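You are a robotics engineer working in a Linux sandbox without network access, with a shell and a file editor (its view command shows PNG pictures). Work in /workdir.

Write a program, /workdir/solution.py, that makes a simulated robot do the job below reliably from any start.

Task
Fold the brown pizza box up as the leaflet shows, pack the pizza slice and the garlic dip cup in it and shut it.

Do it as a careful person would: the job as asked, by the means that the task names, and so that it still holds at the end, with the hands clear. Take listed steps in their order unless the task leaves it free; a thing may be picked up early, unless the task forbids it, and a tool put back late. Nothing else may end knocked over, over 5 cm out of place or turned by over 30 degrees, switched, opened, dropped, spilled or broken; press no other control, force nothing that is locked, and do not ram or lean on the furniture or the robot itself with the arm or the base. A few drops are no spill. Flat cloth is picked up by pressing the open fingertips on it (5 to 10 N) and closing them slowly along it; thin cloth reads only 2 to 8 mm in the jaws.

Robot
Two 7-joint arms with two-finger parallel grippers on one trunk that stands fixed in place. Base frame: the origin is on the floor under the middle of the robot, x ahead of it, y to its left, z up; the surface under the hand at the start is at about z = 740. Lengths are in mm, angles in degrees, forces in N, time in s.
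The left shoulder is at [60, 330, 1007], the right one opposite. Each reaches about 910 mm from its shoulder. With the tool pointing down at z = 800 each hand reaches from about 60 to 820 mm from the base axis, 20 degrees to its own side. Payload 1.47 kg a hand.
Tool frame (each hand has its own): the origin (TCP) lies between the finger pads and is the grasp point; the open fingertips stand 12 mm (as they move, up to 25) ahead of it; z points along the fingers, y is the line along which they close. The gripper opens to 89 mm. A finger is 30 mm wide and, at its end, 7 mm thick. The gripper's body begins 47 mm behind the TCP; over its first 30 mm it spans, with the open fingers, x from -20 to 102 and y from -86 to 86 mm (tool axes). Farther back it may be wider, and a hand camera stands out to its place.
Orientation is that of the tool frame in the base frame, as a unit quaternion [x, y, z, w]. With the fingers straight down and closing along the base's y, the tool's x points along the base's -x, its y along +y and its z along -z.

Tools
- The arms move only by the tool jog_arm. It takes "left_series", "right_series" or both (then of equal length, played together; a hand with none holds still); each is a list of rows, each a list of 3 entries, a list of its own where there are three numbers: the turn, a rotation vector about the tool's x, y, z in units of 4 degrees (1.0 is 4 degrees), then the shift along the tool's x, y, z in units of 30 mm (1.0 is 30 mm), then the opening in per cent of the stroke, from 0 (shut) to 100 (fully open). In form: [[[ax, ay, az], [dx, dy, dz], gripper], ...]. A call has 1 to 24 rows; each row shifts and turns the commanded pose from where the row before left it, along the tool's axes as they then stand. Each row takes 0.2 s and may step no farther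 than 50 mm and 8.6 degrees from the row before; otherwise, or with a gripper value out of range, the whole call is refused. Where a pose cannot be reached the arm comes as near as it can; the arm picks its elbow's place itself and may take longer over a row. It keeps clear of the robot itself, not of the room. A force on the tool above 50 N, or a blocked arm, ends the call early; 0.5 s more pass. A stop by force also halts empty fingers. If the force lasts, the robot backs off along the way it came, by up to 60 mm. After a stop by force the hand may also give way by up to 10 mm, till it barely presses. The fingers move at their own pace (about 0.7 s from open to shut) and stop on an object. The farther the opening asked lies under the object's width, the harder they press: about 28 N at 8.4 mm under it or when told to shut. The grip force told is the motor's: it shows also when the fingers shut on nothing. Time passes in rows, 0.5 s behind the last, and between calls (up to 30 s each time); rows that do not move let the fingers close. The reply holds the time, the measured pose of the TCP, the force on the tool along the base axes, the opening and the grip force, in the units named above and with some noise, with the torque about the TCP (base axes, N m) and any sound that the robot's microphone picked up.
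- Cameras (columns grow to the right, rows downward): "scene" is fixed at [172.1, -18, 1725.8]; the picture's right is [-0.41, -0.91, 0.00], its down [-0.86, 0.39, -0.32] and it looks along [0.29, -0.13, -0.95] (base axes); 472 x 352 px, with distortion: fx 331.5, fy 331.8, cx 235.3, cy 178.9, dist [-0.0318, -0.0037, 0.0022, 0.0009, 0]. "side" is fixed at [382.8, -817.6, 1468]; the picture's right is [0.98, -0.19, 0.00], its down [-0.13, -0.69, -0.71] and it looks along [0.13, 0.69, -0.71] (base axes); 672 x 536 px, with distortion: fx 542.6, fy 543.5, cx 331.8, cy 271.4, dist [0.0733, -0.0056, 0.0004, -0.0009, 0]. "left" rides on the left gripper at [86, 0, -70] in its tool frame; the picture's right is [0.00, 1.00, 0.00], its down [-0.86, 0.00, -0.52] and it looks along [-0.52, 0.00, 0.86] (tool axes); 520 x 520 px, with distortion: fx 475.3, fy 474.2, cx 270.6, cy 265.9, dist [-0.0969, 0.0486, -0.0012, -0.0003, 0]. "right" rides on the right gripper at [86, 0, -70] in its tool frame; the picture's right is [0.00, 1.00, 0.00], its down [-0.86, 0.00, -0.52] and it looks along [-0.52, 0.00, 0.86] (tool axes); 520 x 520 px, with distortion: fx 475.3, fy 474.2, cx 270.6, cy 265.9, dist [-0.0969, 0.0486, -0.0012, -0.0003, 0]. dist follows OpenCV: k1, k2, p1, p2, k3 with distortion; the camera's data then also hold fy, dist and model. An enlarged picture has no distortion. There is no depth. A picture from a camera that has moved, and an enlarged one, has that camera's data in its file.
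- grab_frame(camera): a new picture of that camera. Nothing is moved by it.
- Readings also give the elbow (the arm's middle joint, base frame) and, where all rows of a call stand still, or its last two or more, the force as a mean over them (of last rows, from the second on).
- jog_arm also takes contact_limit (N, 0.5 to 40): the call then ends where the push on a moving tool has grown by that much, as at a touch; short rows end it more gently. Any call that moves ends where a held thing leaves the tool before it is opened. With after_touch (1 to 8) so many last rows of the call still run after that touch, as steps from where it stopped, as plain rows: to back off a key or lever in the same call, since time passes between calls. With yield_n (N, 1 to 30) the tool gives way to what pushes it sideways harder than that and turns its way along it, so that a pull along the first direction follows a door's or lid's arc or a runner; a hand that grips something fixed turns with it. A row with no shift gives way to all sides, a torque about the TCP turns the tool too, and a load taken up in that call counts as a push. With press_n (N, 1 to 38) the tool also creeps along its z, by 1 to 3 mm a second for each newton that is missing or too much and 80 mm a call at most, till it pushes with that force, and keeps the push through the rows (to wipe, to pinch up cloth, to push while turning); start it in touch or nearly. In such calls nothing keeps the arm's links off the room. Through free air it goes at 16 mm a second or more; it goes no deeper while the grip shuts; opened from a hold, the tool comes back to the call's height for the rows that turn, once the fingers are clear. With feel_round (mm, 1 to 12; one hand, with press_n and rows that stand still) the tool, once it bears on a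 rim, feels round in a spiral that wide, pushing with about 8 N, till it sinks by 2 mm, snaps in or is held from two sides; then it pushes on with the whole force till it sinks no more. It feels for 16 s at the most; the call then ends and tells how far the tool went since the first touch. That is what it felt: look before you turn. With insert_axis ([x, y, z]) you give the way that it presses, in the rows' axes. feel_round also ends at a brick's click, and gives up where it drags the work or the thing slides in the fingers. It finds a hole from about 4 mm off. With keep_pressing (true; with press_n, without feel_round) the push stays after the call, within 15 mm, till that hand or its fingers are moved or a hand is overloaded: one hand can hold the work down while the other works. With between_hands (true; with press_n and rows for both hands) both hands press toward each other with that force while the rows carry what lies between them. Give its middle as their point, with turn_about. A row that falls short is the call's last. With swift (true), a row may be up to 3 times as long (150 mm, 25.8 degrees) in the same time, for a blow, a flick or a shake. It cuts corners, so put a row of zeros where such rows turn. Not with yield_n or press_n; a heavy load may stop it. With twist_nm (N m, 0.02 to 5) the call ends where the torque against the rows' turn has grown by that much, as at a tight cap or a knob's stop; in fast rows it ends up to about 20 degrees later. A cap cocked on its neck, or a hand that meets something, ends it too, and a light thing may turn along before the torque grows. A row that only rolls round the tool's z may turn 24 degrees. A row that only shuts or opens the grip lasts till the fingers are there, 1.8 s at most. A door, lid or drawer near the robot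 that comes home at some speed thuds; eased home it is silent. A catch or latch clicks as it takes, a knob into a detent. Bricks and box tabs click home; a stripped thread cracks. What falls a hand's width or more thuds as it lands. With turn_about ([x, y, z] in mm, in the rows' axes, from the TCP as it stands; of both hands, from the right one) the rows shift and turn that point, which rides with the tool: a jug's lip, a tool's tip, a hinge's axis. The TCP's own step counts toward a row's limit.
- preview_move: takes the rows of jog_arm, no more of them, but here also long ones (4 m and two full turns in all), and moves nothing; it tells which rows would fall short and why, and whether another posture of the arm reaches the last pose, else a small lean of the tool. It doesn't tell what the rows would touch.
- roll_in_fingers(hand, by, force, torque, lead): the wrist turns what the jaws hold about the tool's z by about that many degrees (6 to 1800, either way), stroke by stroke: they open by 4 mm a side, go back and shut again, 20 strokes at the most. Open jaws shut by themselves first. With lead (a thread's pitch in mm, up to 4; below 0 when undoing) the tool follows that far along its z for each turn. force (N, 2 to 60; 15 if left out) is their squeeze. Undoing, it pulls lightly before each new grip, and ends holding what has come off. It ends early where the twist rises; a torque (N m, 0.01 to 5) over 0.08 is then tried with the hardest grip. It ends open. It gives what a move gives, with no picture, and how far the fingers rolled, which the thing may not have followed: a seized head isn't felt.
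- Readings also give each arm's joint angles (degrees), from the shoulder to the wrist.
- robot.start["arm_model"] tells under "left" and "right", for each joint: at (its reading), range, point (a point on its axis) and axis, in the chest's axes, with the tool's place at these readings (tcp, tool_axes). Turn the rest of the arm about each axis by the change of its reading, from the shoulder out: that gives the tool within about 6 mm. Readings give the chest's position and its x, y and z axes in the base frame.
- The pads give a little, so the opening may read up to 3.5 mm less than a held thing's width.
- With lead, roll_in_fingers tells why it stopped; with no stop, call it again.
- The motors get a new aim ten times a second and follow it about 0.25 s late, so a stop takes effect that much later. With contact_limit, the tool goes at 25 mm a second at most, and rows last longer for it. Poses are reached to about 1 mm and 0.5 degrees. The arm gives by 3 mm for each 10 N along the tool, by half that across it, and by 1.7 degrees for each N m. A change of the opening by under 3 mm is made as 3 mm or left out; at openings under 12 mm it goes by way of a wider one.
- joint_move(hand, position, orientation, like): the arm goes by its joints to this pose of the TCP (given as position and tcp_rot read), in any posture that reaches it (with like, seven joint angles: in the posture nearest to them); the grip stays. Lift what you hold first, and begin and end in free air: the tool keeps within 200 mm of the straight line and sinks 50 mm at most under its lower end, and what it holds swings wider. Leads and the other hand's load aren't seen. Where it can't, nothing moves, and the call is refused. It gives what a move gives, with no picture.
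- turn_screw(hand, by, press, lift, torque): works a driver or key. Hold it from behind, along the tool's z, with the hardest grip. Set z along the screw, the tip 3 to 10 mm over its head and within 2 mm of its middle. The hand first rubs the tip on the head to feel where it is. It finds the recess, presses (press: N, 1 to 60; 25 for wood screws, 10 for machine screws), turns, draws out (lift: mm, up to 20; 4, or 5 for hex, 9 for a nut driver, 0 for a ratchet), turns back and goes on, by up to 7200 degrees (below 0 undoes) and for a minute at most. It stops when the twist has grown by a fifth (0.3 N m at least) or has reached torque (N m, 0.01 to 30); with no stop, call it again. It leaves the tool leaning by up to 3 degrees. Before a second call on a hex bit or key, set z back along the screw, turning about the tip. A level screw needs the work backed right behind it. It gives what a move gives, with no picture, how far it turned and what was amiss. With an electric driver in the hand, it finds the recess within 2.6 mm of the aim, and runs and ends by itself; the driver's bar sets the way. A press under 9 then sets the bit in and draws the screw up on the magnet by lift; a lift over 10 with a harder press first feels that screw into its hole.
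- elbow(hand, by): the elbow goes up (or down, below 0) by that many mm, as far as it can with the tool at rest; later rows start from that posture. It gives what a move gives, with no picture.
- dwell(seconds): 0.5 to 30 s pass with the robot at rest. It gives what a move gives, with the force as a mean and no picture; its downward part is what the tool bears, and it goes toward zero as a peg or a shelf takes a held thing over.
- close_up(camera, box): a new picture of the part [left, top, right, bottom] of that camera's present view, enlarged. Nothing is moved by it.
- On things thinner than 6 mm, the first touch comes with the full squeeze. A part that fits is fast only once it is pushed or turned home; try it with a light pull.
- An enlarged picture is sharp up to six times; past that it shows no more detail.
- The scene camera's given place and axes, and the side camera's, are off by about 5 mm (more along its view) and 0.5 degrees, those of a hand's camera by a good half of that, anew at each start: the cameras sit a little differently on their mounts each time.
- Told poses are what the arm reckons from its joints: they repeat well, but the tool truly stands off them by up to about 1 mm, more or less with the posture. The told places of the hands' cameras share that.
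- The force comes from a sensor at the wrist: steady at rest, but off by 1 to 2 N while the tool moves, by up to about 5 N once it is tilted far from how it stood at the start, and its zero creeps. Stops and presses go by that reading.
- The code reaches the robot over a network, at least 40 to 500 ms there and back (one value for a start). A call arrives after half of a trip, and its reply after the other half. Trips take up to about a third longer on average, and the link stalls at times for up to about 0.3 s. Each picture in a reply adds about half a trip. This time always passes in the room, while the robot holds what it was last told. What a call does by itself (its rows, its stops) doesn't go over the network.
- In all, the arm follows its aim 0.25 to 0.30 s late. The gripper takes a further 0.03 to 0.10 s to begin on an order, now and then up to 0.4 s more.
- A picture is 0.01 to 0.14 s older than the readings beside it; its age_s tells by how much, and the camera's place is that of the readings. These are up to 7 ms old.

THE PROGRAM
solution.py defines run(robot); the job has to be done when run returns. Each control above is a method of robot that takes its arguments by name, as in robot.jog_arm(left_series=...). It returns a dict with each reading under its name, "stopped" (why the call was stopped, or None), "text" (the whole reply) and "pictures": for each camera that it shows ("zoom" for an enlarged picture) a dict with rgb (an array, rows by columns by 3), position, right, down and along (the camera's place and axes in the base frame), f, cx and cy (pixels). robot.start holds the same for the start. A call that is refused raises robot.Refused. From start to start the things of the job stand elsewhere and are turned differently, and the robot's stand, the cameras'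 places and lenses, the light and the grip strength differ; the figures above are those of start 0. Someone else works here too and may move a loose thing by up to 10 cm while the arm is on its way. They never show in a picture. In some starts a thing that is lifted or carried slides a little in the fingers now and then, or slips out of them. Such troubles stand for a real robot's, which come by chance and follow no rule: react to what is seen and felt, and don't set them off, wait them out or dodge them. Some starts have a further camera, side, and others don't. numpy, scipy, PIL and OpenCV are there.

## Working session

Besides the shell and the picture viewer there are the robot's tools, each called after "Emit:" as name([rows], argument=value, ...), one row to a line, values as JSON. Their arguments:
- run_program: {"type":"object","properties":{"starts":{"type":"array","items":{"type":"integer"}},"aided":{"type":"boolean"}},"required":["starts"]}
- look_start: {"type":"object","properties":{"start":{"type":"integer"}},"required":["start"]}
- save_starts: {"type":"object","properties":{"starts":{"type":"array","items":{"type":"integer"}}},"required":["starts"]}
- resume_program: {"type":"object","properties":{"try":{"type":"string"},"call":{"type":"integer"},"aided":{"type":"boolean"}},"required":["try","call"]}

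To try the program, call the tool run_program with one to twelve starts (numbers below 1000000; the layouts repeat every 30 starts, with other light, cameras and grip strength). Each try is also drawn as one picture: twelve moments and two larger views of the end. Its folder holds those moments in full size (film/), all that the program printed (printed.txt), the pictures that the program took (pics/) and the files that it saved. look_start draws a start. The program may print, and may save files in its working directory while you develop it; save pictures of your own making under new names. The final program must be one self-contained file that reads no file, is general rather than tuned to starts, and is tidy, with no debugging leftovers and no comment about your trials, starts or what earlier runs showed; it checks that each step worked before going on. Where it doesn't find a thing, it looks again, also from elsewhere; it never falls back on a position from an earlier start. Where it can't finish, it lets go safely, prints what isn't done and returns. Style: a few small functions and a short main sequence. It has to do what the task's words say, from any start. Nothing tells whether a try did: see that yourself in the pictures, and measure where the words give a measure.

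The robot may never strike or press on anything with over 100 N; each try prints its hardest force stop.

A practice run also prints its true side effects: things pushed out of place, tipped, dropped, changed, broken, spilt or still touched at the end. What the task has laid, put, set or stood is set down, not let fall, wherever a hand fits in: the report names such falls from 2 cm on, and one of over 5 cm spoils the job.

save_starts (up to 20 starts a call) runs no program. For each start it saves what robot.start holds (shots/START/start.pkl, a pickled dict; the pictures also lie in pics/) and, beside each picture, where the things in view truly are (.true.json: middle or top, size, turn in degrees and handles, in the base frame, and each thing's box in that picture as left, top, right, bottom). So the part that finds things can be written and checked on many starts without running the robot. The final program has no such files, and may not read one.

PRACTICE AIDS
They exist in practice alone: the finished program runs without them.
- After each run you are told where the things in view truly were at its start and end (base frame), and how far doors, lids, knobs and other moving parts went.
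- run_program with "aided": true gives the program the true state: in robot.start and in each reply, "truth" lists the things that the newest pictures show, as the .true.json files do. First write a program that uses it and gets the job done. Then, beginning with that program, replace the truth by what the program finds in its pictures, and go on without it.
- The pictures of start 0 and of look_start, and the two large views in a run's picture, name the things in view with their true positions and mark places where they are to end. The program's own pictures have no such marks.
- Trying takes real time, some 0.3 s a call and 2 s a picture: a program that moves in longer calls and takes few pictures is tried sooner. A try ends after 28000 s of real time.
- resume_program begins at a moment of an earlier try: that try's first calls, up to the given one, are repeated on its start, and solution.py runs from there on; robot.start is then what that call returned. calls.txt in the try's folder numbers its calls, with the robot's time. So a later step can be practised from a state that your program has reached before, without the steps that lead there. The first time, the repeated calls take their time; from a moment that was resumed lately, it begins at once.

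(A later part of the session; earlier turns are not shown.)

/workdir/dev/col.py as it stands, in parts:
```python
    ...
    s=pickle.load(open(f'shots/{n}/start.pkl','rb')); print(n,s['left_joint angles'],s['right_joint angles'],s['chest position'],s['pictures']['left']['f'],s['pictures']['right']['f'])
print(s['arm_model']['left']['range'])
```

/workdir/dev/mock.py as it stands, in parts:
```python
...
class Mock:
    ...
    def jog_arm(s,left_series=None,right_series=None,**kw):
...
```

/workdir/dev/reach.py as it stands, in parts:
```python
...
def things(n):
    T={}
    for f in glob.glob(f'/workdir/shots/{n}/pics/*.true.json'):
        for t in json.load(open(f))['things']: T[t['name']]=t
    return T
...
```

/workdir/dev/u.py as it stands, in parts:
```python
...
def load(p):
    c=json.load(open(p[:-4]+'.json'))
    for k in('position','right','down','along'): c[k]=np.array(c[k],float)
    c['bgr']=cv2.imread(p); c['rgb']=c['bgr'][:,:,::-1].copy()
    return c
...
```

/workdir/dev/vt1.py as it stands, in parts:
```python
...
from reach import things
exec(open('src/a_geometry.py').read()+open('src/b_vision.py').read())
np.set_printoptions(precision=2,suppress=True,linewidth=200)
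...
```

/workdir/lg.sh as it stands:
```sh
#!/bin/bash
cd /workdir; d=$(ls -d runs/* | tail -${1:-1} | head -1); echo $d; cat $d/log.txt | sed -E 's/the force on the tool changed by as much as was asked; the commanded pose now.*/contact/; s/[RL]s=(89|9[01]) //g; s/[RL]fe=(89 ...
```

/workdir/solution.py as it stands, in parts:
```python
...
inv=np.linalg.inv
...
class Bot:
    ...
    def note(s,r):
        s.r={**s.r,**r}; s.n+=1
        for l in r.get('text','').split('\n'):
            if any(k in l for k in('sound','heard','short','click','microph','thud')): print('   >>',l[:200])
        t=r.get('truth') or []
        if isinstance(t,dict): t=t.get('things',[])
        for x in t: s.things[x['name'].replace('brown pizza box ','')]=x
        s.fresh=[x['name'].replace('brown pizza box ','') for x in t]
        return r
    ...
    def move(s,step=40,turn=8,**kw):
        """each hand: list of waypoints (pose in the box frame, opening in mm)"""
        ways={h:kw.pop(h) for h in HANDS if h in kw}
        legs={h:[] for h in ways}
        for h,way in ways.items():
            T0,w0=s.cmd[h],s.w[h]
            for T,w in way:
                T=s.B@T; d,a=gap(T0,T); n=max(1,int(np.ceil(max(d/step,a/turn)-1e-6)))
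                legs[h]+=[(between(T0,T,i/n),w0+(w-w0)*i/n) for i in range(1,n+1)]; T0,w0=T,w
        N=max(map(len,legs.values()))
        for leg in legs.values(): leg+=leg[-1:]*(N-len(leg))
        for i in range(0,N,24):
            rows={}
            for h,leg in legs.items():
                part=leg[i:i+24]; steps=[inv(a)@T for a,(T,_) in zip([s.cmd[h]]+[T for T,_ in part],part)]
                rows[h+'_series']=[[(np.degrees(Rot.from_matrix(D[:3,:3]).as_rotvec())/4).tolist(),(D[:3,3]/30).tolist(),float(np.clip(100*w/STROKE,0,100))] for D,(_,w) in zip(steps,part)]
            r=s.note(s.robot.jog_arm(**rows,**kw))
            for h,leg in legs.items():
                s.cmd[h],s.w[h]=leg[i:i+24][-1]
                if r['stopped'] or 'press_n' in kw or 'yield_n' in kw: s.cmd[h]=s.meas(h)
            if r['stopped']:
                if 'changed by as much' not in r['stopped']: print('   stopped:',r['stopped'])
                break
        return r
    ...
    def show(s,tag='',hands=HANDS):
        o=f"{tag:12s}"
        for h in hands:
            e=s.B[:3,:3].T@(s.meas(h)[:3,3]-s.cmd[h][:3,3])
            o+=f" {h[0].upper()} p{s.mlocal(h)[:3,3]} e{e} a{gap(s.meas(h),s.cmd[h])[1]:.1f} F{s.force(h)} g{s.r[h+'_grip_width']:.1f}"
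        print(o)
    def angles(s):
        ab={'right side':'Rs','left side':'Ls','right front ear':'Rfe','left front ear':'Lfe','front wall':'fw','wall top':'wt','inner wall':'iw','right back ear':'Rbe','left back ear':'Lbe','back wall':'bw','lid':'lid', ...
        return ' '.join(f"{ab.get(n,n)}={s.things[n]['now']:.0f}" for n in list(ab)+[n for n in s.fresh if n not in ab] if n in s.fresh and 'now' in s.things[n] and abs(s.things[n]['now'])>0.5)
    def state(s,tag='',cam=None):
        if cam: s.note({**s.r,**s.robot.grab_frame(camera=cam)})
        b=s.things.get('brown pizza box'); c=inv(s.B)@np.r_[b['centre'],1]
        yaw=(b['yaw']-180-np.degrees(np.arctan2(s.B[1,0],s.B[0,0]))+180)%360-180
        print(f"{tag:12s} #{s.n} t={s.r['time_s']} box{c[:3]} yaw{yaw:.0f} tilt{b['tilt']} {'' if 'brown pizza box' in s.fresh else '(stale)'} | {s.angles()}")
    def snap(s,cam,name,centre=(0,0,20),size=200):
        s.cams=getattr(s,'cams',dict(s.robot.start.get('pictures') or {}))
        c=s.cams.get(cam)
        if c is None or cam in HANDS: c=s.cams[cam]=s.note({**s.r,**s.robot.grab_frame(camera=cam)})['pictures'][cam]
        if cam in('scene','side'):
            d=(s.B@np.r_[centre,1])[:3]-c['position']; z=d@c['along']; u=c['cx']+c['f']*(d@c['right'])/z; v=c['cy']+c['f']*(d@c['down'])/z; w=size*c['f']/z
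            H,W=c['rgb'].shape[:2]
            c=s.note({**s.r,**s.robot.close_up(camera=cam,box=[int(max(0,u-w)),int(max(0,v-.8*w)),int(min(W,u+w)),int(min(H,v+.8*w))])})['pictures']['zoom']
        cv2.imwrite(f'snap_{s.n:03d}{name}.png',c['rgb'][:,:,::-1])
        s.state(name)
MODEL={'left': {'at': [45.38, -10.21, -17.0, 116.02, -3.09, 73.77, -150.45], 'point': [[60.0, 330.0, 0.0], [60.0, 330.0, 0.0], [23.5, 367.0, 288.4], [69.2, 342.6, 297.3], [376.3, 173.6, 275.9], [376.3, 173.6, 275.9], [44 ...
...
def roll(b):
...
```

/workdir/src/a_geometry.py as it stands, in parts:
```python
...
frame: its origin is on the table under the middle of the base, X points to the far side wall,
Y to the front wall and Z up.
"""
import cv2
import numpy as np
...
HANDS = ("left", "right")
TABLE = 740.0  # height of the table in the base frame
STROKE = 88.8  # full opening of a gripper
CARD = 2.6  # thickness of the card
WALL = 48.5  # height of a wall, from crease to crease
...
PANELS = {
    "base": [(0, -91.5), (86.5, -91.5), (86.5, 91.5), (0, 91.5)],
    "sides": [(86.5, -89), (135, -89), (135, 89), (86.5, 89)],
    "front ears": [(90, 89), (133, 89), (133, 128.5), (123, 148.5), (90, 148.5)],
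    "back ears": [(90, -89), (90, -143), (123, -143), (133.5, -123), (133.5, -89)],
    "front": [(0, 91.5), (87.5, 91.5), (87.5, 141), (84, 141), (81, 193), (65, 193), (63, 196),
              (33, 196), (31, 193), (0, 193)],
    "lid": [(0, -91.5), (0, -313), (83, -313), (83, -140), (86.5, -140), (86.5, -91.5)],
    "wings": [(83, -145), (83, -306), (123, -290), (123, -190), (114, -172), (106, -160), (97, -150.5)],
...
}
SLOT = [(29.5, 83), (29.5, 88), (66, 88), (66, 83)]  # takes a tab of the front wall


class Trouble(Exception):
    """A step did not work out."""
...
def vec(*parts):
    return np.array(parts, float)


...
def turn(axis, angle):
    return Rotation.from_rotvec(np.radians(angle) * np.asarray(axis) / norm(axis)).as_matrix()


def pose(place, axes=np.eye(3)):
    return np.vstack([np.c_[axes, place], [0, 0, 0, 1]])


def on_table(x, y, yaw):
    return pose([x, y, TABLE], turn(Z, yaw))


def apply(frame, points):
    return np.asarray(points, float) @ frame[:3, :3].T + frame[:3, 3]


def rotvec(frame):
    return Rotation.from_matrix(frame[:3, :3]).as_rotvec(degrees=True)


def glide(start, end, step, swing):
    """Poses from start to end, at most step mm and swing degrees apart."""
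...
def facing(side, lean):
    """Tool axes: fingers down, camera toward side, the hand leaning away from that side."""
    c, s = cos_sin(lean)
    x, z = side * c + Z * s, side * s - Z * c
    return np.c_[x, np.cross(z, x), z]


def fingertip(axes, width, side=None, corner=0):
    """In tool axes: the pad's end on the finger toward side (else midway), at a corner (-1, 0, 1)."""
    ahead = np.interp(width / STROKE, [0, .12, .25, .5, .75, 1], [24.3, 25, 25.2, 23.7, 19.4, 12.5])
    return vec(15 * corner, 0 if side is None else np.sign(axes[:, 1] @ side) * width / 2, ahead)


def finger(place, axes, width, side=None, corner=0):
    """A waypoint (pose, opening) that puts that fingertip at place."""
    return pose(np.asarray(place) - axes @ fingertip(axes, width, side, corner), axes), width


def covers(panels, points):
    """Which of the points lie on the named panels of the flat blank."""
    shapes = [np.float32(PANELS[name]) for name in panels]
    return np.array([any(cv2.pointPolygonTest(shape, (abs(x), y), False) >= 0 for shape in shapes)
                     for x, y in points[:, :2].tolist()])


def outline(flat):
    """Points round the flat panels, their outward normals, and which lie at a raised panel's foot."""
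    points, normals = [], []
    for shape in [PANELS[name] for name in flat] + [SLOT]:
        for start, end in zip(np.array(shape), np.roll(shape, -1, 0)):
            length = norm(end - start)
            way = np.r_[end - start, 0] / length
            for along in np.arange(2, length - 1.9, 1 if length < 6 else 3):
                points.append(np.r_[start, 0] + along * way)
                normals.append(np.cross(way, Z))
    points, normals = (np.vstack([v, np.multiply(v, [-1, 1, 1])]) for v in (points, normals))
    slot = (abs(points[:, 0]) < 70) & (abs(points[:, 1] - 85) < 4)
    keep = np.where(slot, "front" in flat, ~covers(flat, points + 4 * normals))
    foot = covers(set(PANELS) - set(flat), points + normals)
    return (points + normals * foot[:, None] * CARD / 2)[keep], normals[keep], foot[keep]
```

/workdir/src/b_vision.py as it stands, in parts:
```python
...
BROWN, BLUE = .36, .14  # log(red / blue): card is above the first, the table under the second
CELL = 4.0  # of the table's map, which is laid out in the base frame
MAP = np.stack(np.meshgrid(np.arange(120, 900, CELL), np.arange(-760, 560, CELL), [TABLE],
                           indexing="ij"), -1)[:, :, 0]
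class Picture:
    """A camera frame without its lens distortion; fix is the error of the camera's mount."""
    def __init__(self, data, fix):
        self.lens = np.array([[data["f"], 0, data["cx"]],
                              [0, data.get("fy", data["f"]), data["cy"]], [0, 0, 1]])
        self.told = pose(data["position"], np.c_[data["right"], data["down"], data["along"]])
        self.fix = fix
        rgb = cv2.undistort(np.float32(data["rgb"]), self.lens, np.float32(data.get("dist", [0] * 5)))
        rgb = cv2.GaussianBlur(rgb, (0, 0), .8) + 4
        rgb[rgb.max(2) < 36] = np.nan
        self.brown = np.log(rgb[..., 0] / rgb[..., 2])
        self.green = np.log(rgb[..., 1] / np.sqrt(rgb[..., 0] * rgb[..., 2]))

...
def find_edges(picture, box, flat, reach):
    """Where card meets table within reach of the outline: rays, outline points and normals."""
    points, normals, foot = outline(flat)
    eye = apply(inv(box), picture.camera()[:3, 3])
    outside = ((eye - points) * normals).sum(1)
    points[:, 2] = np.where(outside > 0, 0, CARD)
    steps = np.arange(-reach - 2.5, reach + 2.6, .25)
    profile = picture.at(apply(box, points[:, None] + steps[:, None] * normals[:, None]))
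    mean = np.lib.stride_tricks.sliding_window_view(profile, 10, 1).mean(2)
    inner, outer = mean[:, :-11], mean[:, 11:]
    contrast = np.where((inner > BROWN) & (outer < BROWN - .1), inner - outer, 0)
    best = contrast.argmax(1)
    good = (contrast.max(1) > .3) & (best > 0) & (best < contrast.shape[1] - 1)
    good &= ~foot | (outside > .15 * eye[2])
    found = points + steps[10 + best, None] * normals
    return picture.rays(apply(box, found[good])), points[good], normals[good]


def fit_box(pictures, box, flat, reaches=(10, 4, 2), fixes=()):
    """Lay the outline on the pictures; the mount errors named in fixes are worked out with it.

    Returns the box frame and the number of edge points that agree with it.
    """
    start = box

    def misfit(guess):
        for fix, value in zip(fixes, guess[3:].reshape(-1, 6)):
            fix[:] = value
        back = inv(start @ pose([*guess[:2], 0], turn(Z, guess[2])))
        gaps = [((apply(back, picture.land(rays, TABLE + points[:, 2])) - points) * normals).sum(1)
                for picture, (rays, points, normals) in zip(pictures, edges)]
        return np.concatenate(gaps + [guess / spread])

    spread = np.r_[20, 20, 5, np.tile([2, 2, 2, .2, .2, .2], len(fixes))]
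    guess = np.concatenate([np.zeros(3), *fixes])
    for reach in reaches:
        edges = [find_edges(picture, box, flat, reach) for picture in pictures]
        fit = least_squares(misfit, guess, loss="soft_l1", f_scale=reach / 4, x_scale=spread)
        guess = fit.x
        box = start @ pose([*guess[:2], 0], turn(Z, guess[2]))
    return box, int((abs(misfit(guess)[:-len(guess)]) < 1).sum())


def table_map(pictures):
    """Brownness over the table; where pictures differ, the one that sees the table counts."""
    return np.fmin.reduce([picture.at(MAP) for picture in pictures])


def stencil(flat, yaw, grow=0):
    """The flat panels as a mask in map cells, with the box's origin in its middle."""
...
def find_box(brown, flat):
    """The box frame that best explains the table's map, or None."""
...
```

```bash
cd /workdir && python3 - <<'E'
s=open('src/a_geometry.py').read()
s=s.replace('''    "front": [(0, 91.5), (87.5, 91.5), (87.5, 141), (84, 141), (81, 193), (65, 193), (63, 196),
              (33, 196), (31, 193), (0, 193)],
''','''    "front wall": [(0, 91.5), (87.5, 91.5), (87.5, 141), (0, 141)],
    "inner wall": [(0, 141), (84, 141), (81, 193), (65, 193), (63, 196), (33, 196), (31, 193), (0, 193)],
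    "slots": [(29.5, 83), (29.5, 88), (66, 88), (66, 83)],  # holes in the base, for the tabs
''').replace('''SLOT = [(29.5, 83), (29.5, 88), (66, 88), (66, 83)]  # takes a tab of the front wall
''','')
i=s.index('def outline')
s=s[:i]+'''def outline(flat):
    """Points round the flat panels, their outward normals, and which lie at a raised panel's foot."""
    points, normals, holes = [], [], []
    for name in flat:
        for start, end in zip(np.array(PANELS[name]), np.roll(PANELS[name], -1, 0)):
            length = norm(end - start)
            way = np.r_[end - start, 0] / length
            for along in np.arange(1.5, length - 1.4, .5 if length < 6 else 3):
                points.append(np.r_[start, 0] + along * way)
                normals.append(np.cross(way, Z))
                holes.append(name == "slots")
    points, normals = (np.vstack([v, np.multiply(v, [-1, 1, 1])]) for v in (points, normals))
    holes = np.tile(holes, 2)
    keep = holes | ~covers(flat, points + 4 * normals)
    foot = ~holes & covers(set(PANELS) - set(flat), points + normals)
    return (points + normals * foot[:, None] * CARD / 2)[keep], normals[keep], foot[keep]

'''
open('src/a_geometry.py','w').write(s)
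s=open('src/b_vision.py').read()
s=s.replace('''    points[:, 2] = np.where(outside > 0, 0, CARD)
''','''    rim = foot & (outside < 0) & (points[:, 1] > -85) & ("slots" not in flat)
    points[:, 2] = np.where(rim, WALL + CARD, np.where(outside > 0, 0, CARD))
''').replace("good &= ~foot | (outside > .15 * eye[2])","good &= ~foot | rim | (outside > .15 * eye[2])")
s=s.replace('''    Returns the box frame and the number of edge points that agree with it.''','''    Returns the box frame, and how many edge points fix it in its least certain direction.''')
s=s.replace('''    return box, int((abs(misfit(guess)[:-len(guess)]) < 1).sum())''','''    agree = np.vstack([normals for _, _, normals in edges])[abs(misfit(guess)[:-len(guess)]) < 1.5, :2]
    return box, np.linalg.eigvalsh(agree.T @ agree)[0]''')
s+='''
def best_place(brown, box, flat):
    """A box frame that both arms reach well, on the table and clear of the things on it."""
    blue = cv2.morphologyEx(np.uint8(brown < BLUE), cv2.MORPH_OPEN, np.ones((3, 3)))
    _, labels, stats, _ = cv2.connectedComponentsWithStats(blue)
    hull = cv2.convexHull(cv2.findNonZero(np.uint8(labels == 1 + stats[1:, cv2.CC_STAT_AREA].argmax())))
    table = cv2.fillConvexPoly(np.zeros_like(blue), hull, 1)
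    local = apply(inv(box), MAP)
    own = cv2.remap(stencil(flat, 0, 3 if "slots" in flat else 8), np.float32(local[..., 1] / CELL + 100),
                    np.float32(local[..., 0] / CELL + 100), cv2.INTER_NEAREST)
    free = np.uint8(blue | own | ~np.isfinite(brown) | (1 - table))
    room = CELL * np.minimum(cv2.distanceTransform(free, cv2.DIST_L2, 5),
                             cv2.distanceTransform(table, cv2.DIST_L2, 5) + 5)
    cv2.imwrite(f"map_{len(flat)}.png", np.uint8(np.clip(np.hstack([np.nan_to_num(brown) * 200 + 80, room * 4]), 0, 255))[::-1])  #D
    ground = np.vstack([outline(flat)[0][::3], [(x, y, 0) for x in (-60, 0, 60) for y in range(-300, 90, 30)]])
    places = np.array([(x, y) for x in range(380, 541, 10) for y in range(-300, 1, 10)])
    choices = []
    for yaw in (-10, -5, 0, 5, 10):
        cells = np.int32((places[:, None] + (ground @ turn(Z, yaw).T)[:, :2] - MAP[0, 0, :2]) / CELL + .5)
        clear = np.minimum(room[cells[..., 0], cells[..., 1]].min(1), 44)
        score = clear - abs(places - IDEAL) @ [.1, .05] - .6 * abs(yaw)
        choices.append((score.max(), *places[score.argmax()], yaw, clear[score.argmax()]))
    print("place", max(choices))  #D
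    return on_table(*max(choices)[1:4])

'''
s=s.replace('''CELL = 4.0''','''IDEAL = (450, -115)  # the place of the box, in the base frame, that suits the arms best
CELL = 4.0''')
open('src/b_vision.py','w').write(s)
E
cat > src/c_rig.py <<'E'

# ---------------------------------------------------------------- the robot

INWARD = {"left": -Y, "right": Y}
CAMERA = vec(86, 0, -70)  # in the tool frame; it looks straight down when the hand leans by LEVEL
LEVEL = 31


class Rig:
    """The robot, and what it knows of the box. A waypoint is a pose and an opening."""

    def __init__(self, robot):
        self.robot, self.reading = robot, dict(robot.start)
        self.box, self.flat = on_table(*IDEAL, 0), set(PANELS)
        self.fix = {hand: np.zeros(6) for hand in HANDS}
        self.aim = {hand: (self.measured(hand), min(self.width(hand), STROKE)) for hand in HANDS}
        self.holding = None
        self.heard = ""

    def call(self, control, **arguments):
        reply = getattr(self.robot, control)(**arguments)
        self.reading.update(reply)
        self.heard += "".join(line for line in reply["text"].splitlines() if line.startswith("heard"))
        self.note(control, reply)  #D
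        return reply

    def measured(self, hand):
        return pose(self.reading[hand + "_position"],
                    Rotation.from_quat(self.reading[hand + "_tcp_rot"]).as_matrix())

    def point(self, hand, tip):
        """Where a point of the tool is."""
        return apply(inv(self.box) @ self.measured(hand), tip)

    def force(self, hand):
        return self.reading[hand + "_wrist_force"] @ self.box[:3, :3]

    def width(self, hand):
        return self.reading[hand + "_grip_width"]

    def here(self, hand, shift=(0, 0, 0), width=None):
        """The waypoint that the hand was last sent to, shifted or with another opening."""
        frame, opening = self.aim[hand]
        return pose(shift) @ inv(self.box) @ frame, opening if width is None else width

    def move(self, ways, step=40, swing=8, **options):
        """Take each hand through its waypoints. Returns whether a touch ended the move."""
        legs = {hand: [self.aim[hand]] for hand in ways}
        for hand, way in ways.items():
            for frame, width in way:
                start, opening = legs[hand][-1]
                poses = glide(start, self.box @ frame, step, swing)
                legs[hand] += zip(poses, np.linspace(opening, width, len(poses) + 1)[1:])
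        row, rows = 1, max(map(len, legs.values()))
        while row < rows:
            parts = {hand: (leg + leg[-1:] * rows)[row:min(row + 24, rows)] for hand, leg in legs.items()}
            stopped = self.call("jog_arm", **options, **{
                hand + "_series": series(self.aim[hand][0], part) for hand, part in parts.items()})["stopped"]
            done = int(re.search(r"row (\d+)", stopped)[1]) if stopped and "row " in stopped else 24
            for hand, part in parts.items():
                frame, width = part[:done][-1]
                self.aim[hand] = (self.measured(hand) if stopped or "press_n" in options else frame), width
                if norm((self.measured(hand) - self.aim[hand][0])[:3, 3]) > 8 + norm(self.force(hand)):
                    self.aim[hand] = self.measured(hand), width
                    raise Trouble(f"the {hand} arm does not reach")
            if stopped and "as much as was asked" in stopped:
                return True
            if stopped and "left the tool" not in stopped:
                raise Trouble(stopped)
            row += done
        return False

    def go(self, hand, *way, **options):
        return self.move({hand: way}, **options)

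    def ease(self, hand, *way, limit=20, **options):
        """A move in touch with the card, which must not meet much resistance."""
        if self.go(hand, *way, contact_limit=limit, **options):
            raise Trouble(f"something resists the {hand} hand")

    def nudge(self, hand, shift, **options):
        return self.go(hand, self.here(hand, shift), **options)

    def grip(self, hand, width):
        self.go(hand, *[self.here(hand, width=width)] * 4)

    def wait(self, seconds):
        self.call("dwell", seconds=seconds)

    def picture(self, hand):
        return Picture(self.call("grab_frame", camera=hand)["pictures"][hand], self.fix[hand])

    def give(self, hand, tip):
        """How far a point of the tool yields to a force (3 x 3, mm per N): joints, then wrist."""
        model, chain, levers = self.robot.start["arm_model"][hand], np.eye(4), []
        tool = self.measured(hand)
        point = apply(tool, tip) - self.reading["chest position"]
        for place, axis, angle, start in zip(model["point"], model["axis"],
                                             self.reading[hand + "_joint angles"], model["at"]):
            levers.append(np.cross(chain[:3, :3] @ axis, point - apply(chain, place)))
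            axes = turn(axis, angle - start)
            chain = chain @ pose(place - axes @ place, axes)
        levers, offset = np.array(levers), tool[:3, :3] @ tip
        joints = levers.T @ np.diag([.3, .9, 1.6, 1, 0, 1.8, 3.2]) @ levers * 1e-6
        wrist = (.127 * np.eye(3) + .116 * np.outer(tool[:3, 2], tool[:3, 2])
                 + 19e-6 * (offset @ offset * np.eye(3) - np.outer(offset, offset)))
        return self.box[:3, :3].T @ (joints + wrist) @ self.box[:3, :3]

    def push(self, hand, tip, shift, force):
        """Shift a point of the tool while bringing the force on it to force."""
        self.nudge(hand, shift - self.give(hand, tip) @ (force - self.force(hand)), step=3)


def series(start, waypoints):
    """Rows for jog_arm."""
    rows = []
    for frame, width in waypoints:
        step, start = inv(start) @ frame, frame
        rows.append([(rotvec(step) / 4).tolist(), (step[:3, 3] / 30).tolist(),
                     float(np.clip(100 * width / STROKE, 0, 100))])
    return rows


def view(eye, side, lean=LEVEL):
    """The waypoint that puts a hand's camera at eye."""
    axes = facing(side, lean)
    return pose(eye - axes @ CAMERA, axes), STROKE


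# ---------------------------------------------------------------- finding and placing the box

POSTURE = {"left": [25, 0, -30, 80, 30, 100, -90], "right": [60, -5, -60, 70, 20, 105, -90]}


def survey(rig):
    """Look over the table from high up and find the box; returns the table's map."""
    pictures = []
    for x, y in ((500, 0), (420, 90), (560, -90)):
        for hand, across in (("left", 200), ("right", -330)):
            frame, _ = view(vec(x, y + across, TABLE + 600), INWARD[hand])
            rig.nudge(hand, Z * max(0, TABLE + 400 - rig.aim[hand][0][2, 3]))
            rig.call("joint_move", hand=hand, position=frame[:3, 3].tolist(), like=POSTURE[hand],
                     orientation=Rotation.from_matrix(frame[:3, :3]).as_quat().tolist())
            rig.aim[hand] = frame, STROKE
            rig.grip(hand, STROKE)
        pictures += [rig.picture(hand) for hand in HANDS]
        brown = table_map(pictures)
        box = find_box(brown, rig.flat)
        if box is not None:
            rig.box, support = fit_box(pictures, box, rig.flat, (16, 8, 5))
            rig.state(f"survey {support:.0f}")  #D
            if support > 10:
                return brown
    raise Trouble("the box is not to be seen")


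def locate(rig, hand, eye, side=None):
    """Look down from eye and correct the box frame; returns the picture."""
    for shift in (0 * Z, 50 * Z):
        rig.go(hand, view(eye + shift, INWARD[hand] if side is None else side))
        picture = rig.picture(hand)
        box, support = fit_box([picture], rig.box, rig.flat)
        if support > 6:
            rig.box = box
            rig.state(f"locate {support:.0f}")  #D
            return picture
        rig.state(f"MISSED {support:.0f}")  #D
    raise Trouble("the box is not where it was")


def calibrate(rig):
    """Work out how the hand cameras sit, from views of the flat blank with the hands turned."""
    pictures = []
    for left, right in ((view(vec(0, 110, 300), -Y), view(vec(0, -240, 300), Y)),
                        (view(vec(0, 120, 270), X), view(vec(0, -250, 270), X)),
                        (view(vec(0, 190, 250), -Y, 55), view(vec(0, -300, 250), Y, 55))):
        rig.move({"left": [left], "right": [right]})
        pictures += [rig.picture(hand) for hand in HANDS]
    box, support = fit_box(pictures, rig.box, rig.flat, (12, 6, 3, 2), list(rig.fix.values()))
    if support < 150:
        for fix in rig.fix.values():
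            fix[:] = 0
        raise Trouble("the blank is not where it was")
    rig.box = box
    rig.state(f"calib {support:.0f} {rig.fix}")  #D


def touch_down(rig, hand, y, width, lean):
    """Set both fingertips on the card, on the box's middle line; returns their tool point."""
    axes = facing(INWARD[hand], lean)
    tip = fingertip(axes, width, None, -1)
    rig.go(hand, finger([0, y, 130], axes, width, None, -1), finger([0, y, 65], axes, width, None, -1))
    rig.ease(hand, finger([0, y, 10], axes, width, None, -1), limit=5)
    if not rig.nudge(hand, -18 * Z, step=3, contact_limit=3):
        raise Trouble("no card under the fingers")
    return tip


def press(rig, hand, force, *way, **options):
    """Bear down with force, through the waypoints or at rest."""
    down = -(inv(rig.box) @ rig.aim[hand][0])[2, :3]
    rig.go(hand, *(way or [rig.here(hand)] * 3), press_n=force, insert_axis=down.tolist(), **options)


def let_go(rig, hand):
    """Take a hand off the card without dragging it along."""
    rig.holding = None
    rig.nudge(hand, rig.give(hand, vec(-15, 0, 22)) @ rig.force(hand) + 2 * Z, step=3)
    rig.nudge(hand, 20 * Z)
    rig.aim[hand] = rig.measured(hand), rig.aim[hand][1]
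    rig.nudge(hand, 90 * Z)


def make_room(rig):
    """Slide the box under two fingertips to where both hands can work on it."""
    for _ in range(3):
        goal = best_place(survey(rig), rig.box, rig.flat)
        shift = inv(rig.box) @ goal
        if norm(shift[:3, 3]) < 25 and norm(rotvec(shift)) < 6:
            return
        locate(rig, "right", vec(0, -190, 330))
        touch_down(rig, "right", -40, 60, 30)
        press(rig, "right", 10)
        frame, width = rig.here("right")
        press(rig, "right", 10, (inv(rig.box) @ goal @ frame, width), step=8, swing=2)
        rig.show("slid")  #D
        rig.box = goal
        let_go(rig, "right")
        rig.state("slid", "right")  #D
    raise Trouble("the box does not slide")


def hold(rig, hand, y, force, width=44, lean=45):
    """Have a hand pin the card to the table, unless it does so already."""
    if rig.holding == (hand, y):
        return
    release(rig)
    tip = touch_down(rig, hand, y, width, lean)
    for _ in range(4):
        now = rig.force(hand)
        if abs(force - now[2]) < 3 and norm(now[:2]) < 2.5:
            break
        rig.push(hand, tip, 0 * Z, min(force, now[2] + 16) * Z)
    press(rig, hand, force, keep_pressing=True)
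    rig.holding = hand, y
    rig.show("hold", hand)  #D


def release(rig):
    """Let go of the card and draw both hands back to their own ends of it."""
    if rig.holding:
        let_go(rig, rig.holding[0])
    rig.move({"left": [view(vec(0, 130, 300), -Y)], "right": [view(vec(0, -330, 330), Y)]})

E
sed -i 's/^import cv2$/import re\n\nimport cv2/' src/a_geometry.py
cat > dev/wrap.py <<'E'

# ---- dev wrapper
np.set_printoptions(precision=1,suppress=True,linewidth=200)
import pickle as _pk, traceback as _tb
_log=open('log.txt','w')
def print(*a): _log.write(' '.join(map(str,a))+'\n'); _log.flush()
_AB={'right side':'Rs','left side':'Ls','right front ear':'Rfe','left front ear':'Lfe','front wall':'fw','wall top':'wt','inner wall':'iw','right back ear':'Rbe','left back ear':'Lbe','back wall':'bw','lid':'lid','right lid wing':'Rw','left lid wing':'Lw','lid flap':'fl'}
def _note(s,control,r,count=True):
    if not hasattr(s,'things'): s.things={}; s.n=0; s.fresh=[]
    s.n+=count
    for l in r.get('text','').split('\n'):
        if any(k in l for k in('heard','short','thud')): print('   >>',l[:160])
    if r.get('stopped') and 'as much as' not in r['stopped']: print('   stopped:',r['stopped'][:110])
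    t=r.get('truth') or []
    if isinstance(t,dict): t=t.get('things',[])
    for x in t: s.things[x['name'].replace('brown pizza box ','')]=x
    s.fresh=[x['name'].replace('brown pizza box ','') for x in t]
    if control=='grab_frame':
        for cam,p in r['pictures'].items():
            _pk.dump(dict(pic={k:v for k,v in p.items() if k!='rgb'},box=s.box,flat=set(s.flat),fix={h:v.copy() for h,v in s.fix.items()},truth=t,cam=cam),open(f'g_{s.n:03d}.pkl','wb'))
            cv2.imwrite(f'g_{s.n:03d}.png',p['rgb'][:,:,::-1])
def _angles(s): return ' '.join(f"{a}={s.things[n]['now']:.0f}" for n,a in _AB.items() if n in s.fresh and abs(s.things[n]['now'])>.5)
def _state(s,tag='',cam=None):
    if cam: s.call('grab_frame',camera=cam)
    b=s.things.get('brown pizza box'); o=''
    if b:
        c=apply(inv(s.box),b['centre']); yaw=(b['yaw']-rotvec(s.box)[2])%360-180
        o=f"box{c[:2]} yaw{yaw:.1f}"+(f" tilt{b['tilt']}" if b['tilt'] else '')+('' if 'brown pizza box' in s.fresh else '(stale)')
    print(f"{tag:10s} #{s.n} t={s.reading['time_s']:.0f} {o} | {_angles(s)}")
def _show(s,tag='',*hands):
    o=f"{tag:10s}"
    for h in hands or HANDS:
        e=(s.measured(h)-s.aim[h][0])[:3,3]@s.box[:3,:3]
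        o+=f" {h[0].upper()} p{s.point(h,vec(0,0,0))} e{e} F{s.force(h)} g{s.width(h):.1f}"
    print(o,'|',_angles(s))
def _snap(s,cam,name,centre=(0,0,20),size=200):
    if cam not in CAMS: CAMS[cam]=s.call('grab_frame',camera=cam)['pictures'][cam]
    c=CAMS[cam]; d=apply(s.box,centre)-c['position']; z=d@c['along']; u=c['cx']+c['f']*(d@c['right'])/z; v=c['cy']+c['f']*(d@c['down'])/z; w=size*c['f']/z; H,W=c['rgb'].shape[:2]
    c=s.call('close_up',camera=cam,box=[int(max(0,u-w)),int(max(0,v-.8*w)),int(min(W,u+w)),int(min(H,v+.8*w))])['pictures']['zoom']
    cv2.imwrite(f'snap_{s.n:03d}{name}.png',c['rgb'][:,:,::-1]); s.state(name)
CAMS={}
Rig.note,Rig.state,Rig.show,Rig.snap=_note,_state,_show,_snap
_init=Rig.__init__
def _new(s,robot):
    if 'arm_model' not in robot.start: robot.start['arm_model']=MODEL
    CAMS.update({k:v for k,v in (robot.start.get('pictures') or {}).items() if k in('scene','side')})
    _init(s,robot); s.note('start',robot.start,False)
Rig.__init__=_new
E
cat > mk.sh <<'E'
#!/bin/bash
# ./mk.sh [file with a dev run()]  -> dev build;  ./mk.sh final -> tidy build
cd /workdir
if [ "$1" = final ]; then cat src/[a-z]_*.py | grep -v '#D$' > solution.py
else { cat src/[a-z]_*.py dev/wrap.py; python3 -c "
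import pickle;print('MODEL=',pickle.load(open('shots/0/start.pkl','rb'))['arm_model'])"; [ -n "$1" ] && cat "$1"; } > solution.py; fi
python3 -m py_compile solution.py
E
cat > dev/t1.py <<'E'
def run(robot):
    rig=Rig(robot)
    try:
        make_room(rig); print('at',rig.box[:2,3],rotvec(rig.box)[2].round(),rig.reading['left_joint angles'],rig.reading['right_joint angles'])
        calibrate(rig)
        for h,e in(('left',vec(0,120,300)),('right',vec(0,-170,300)),('right',vec(0,-300,300))): locate(rig,h,e)
    except Exception: print(_tb.format_exc())
E
./mk.sh dev/t1.py
```

```text
(no output)
```

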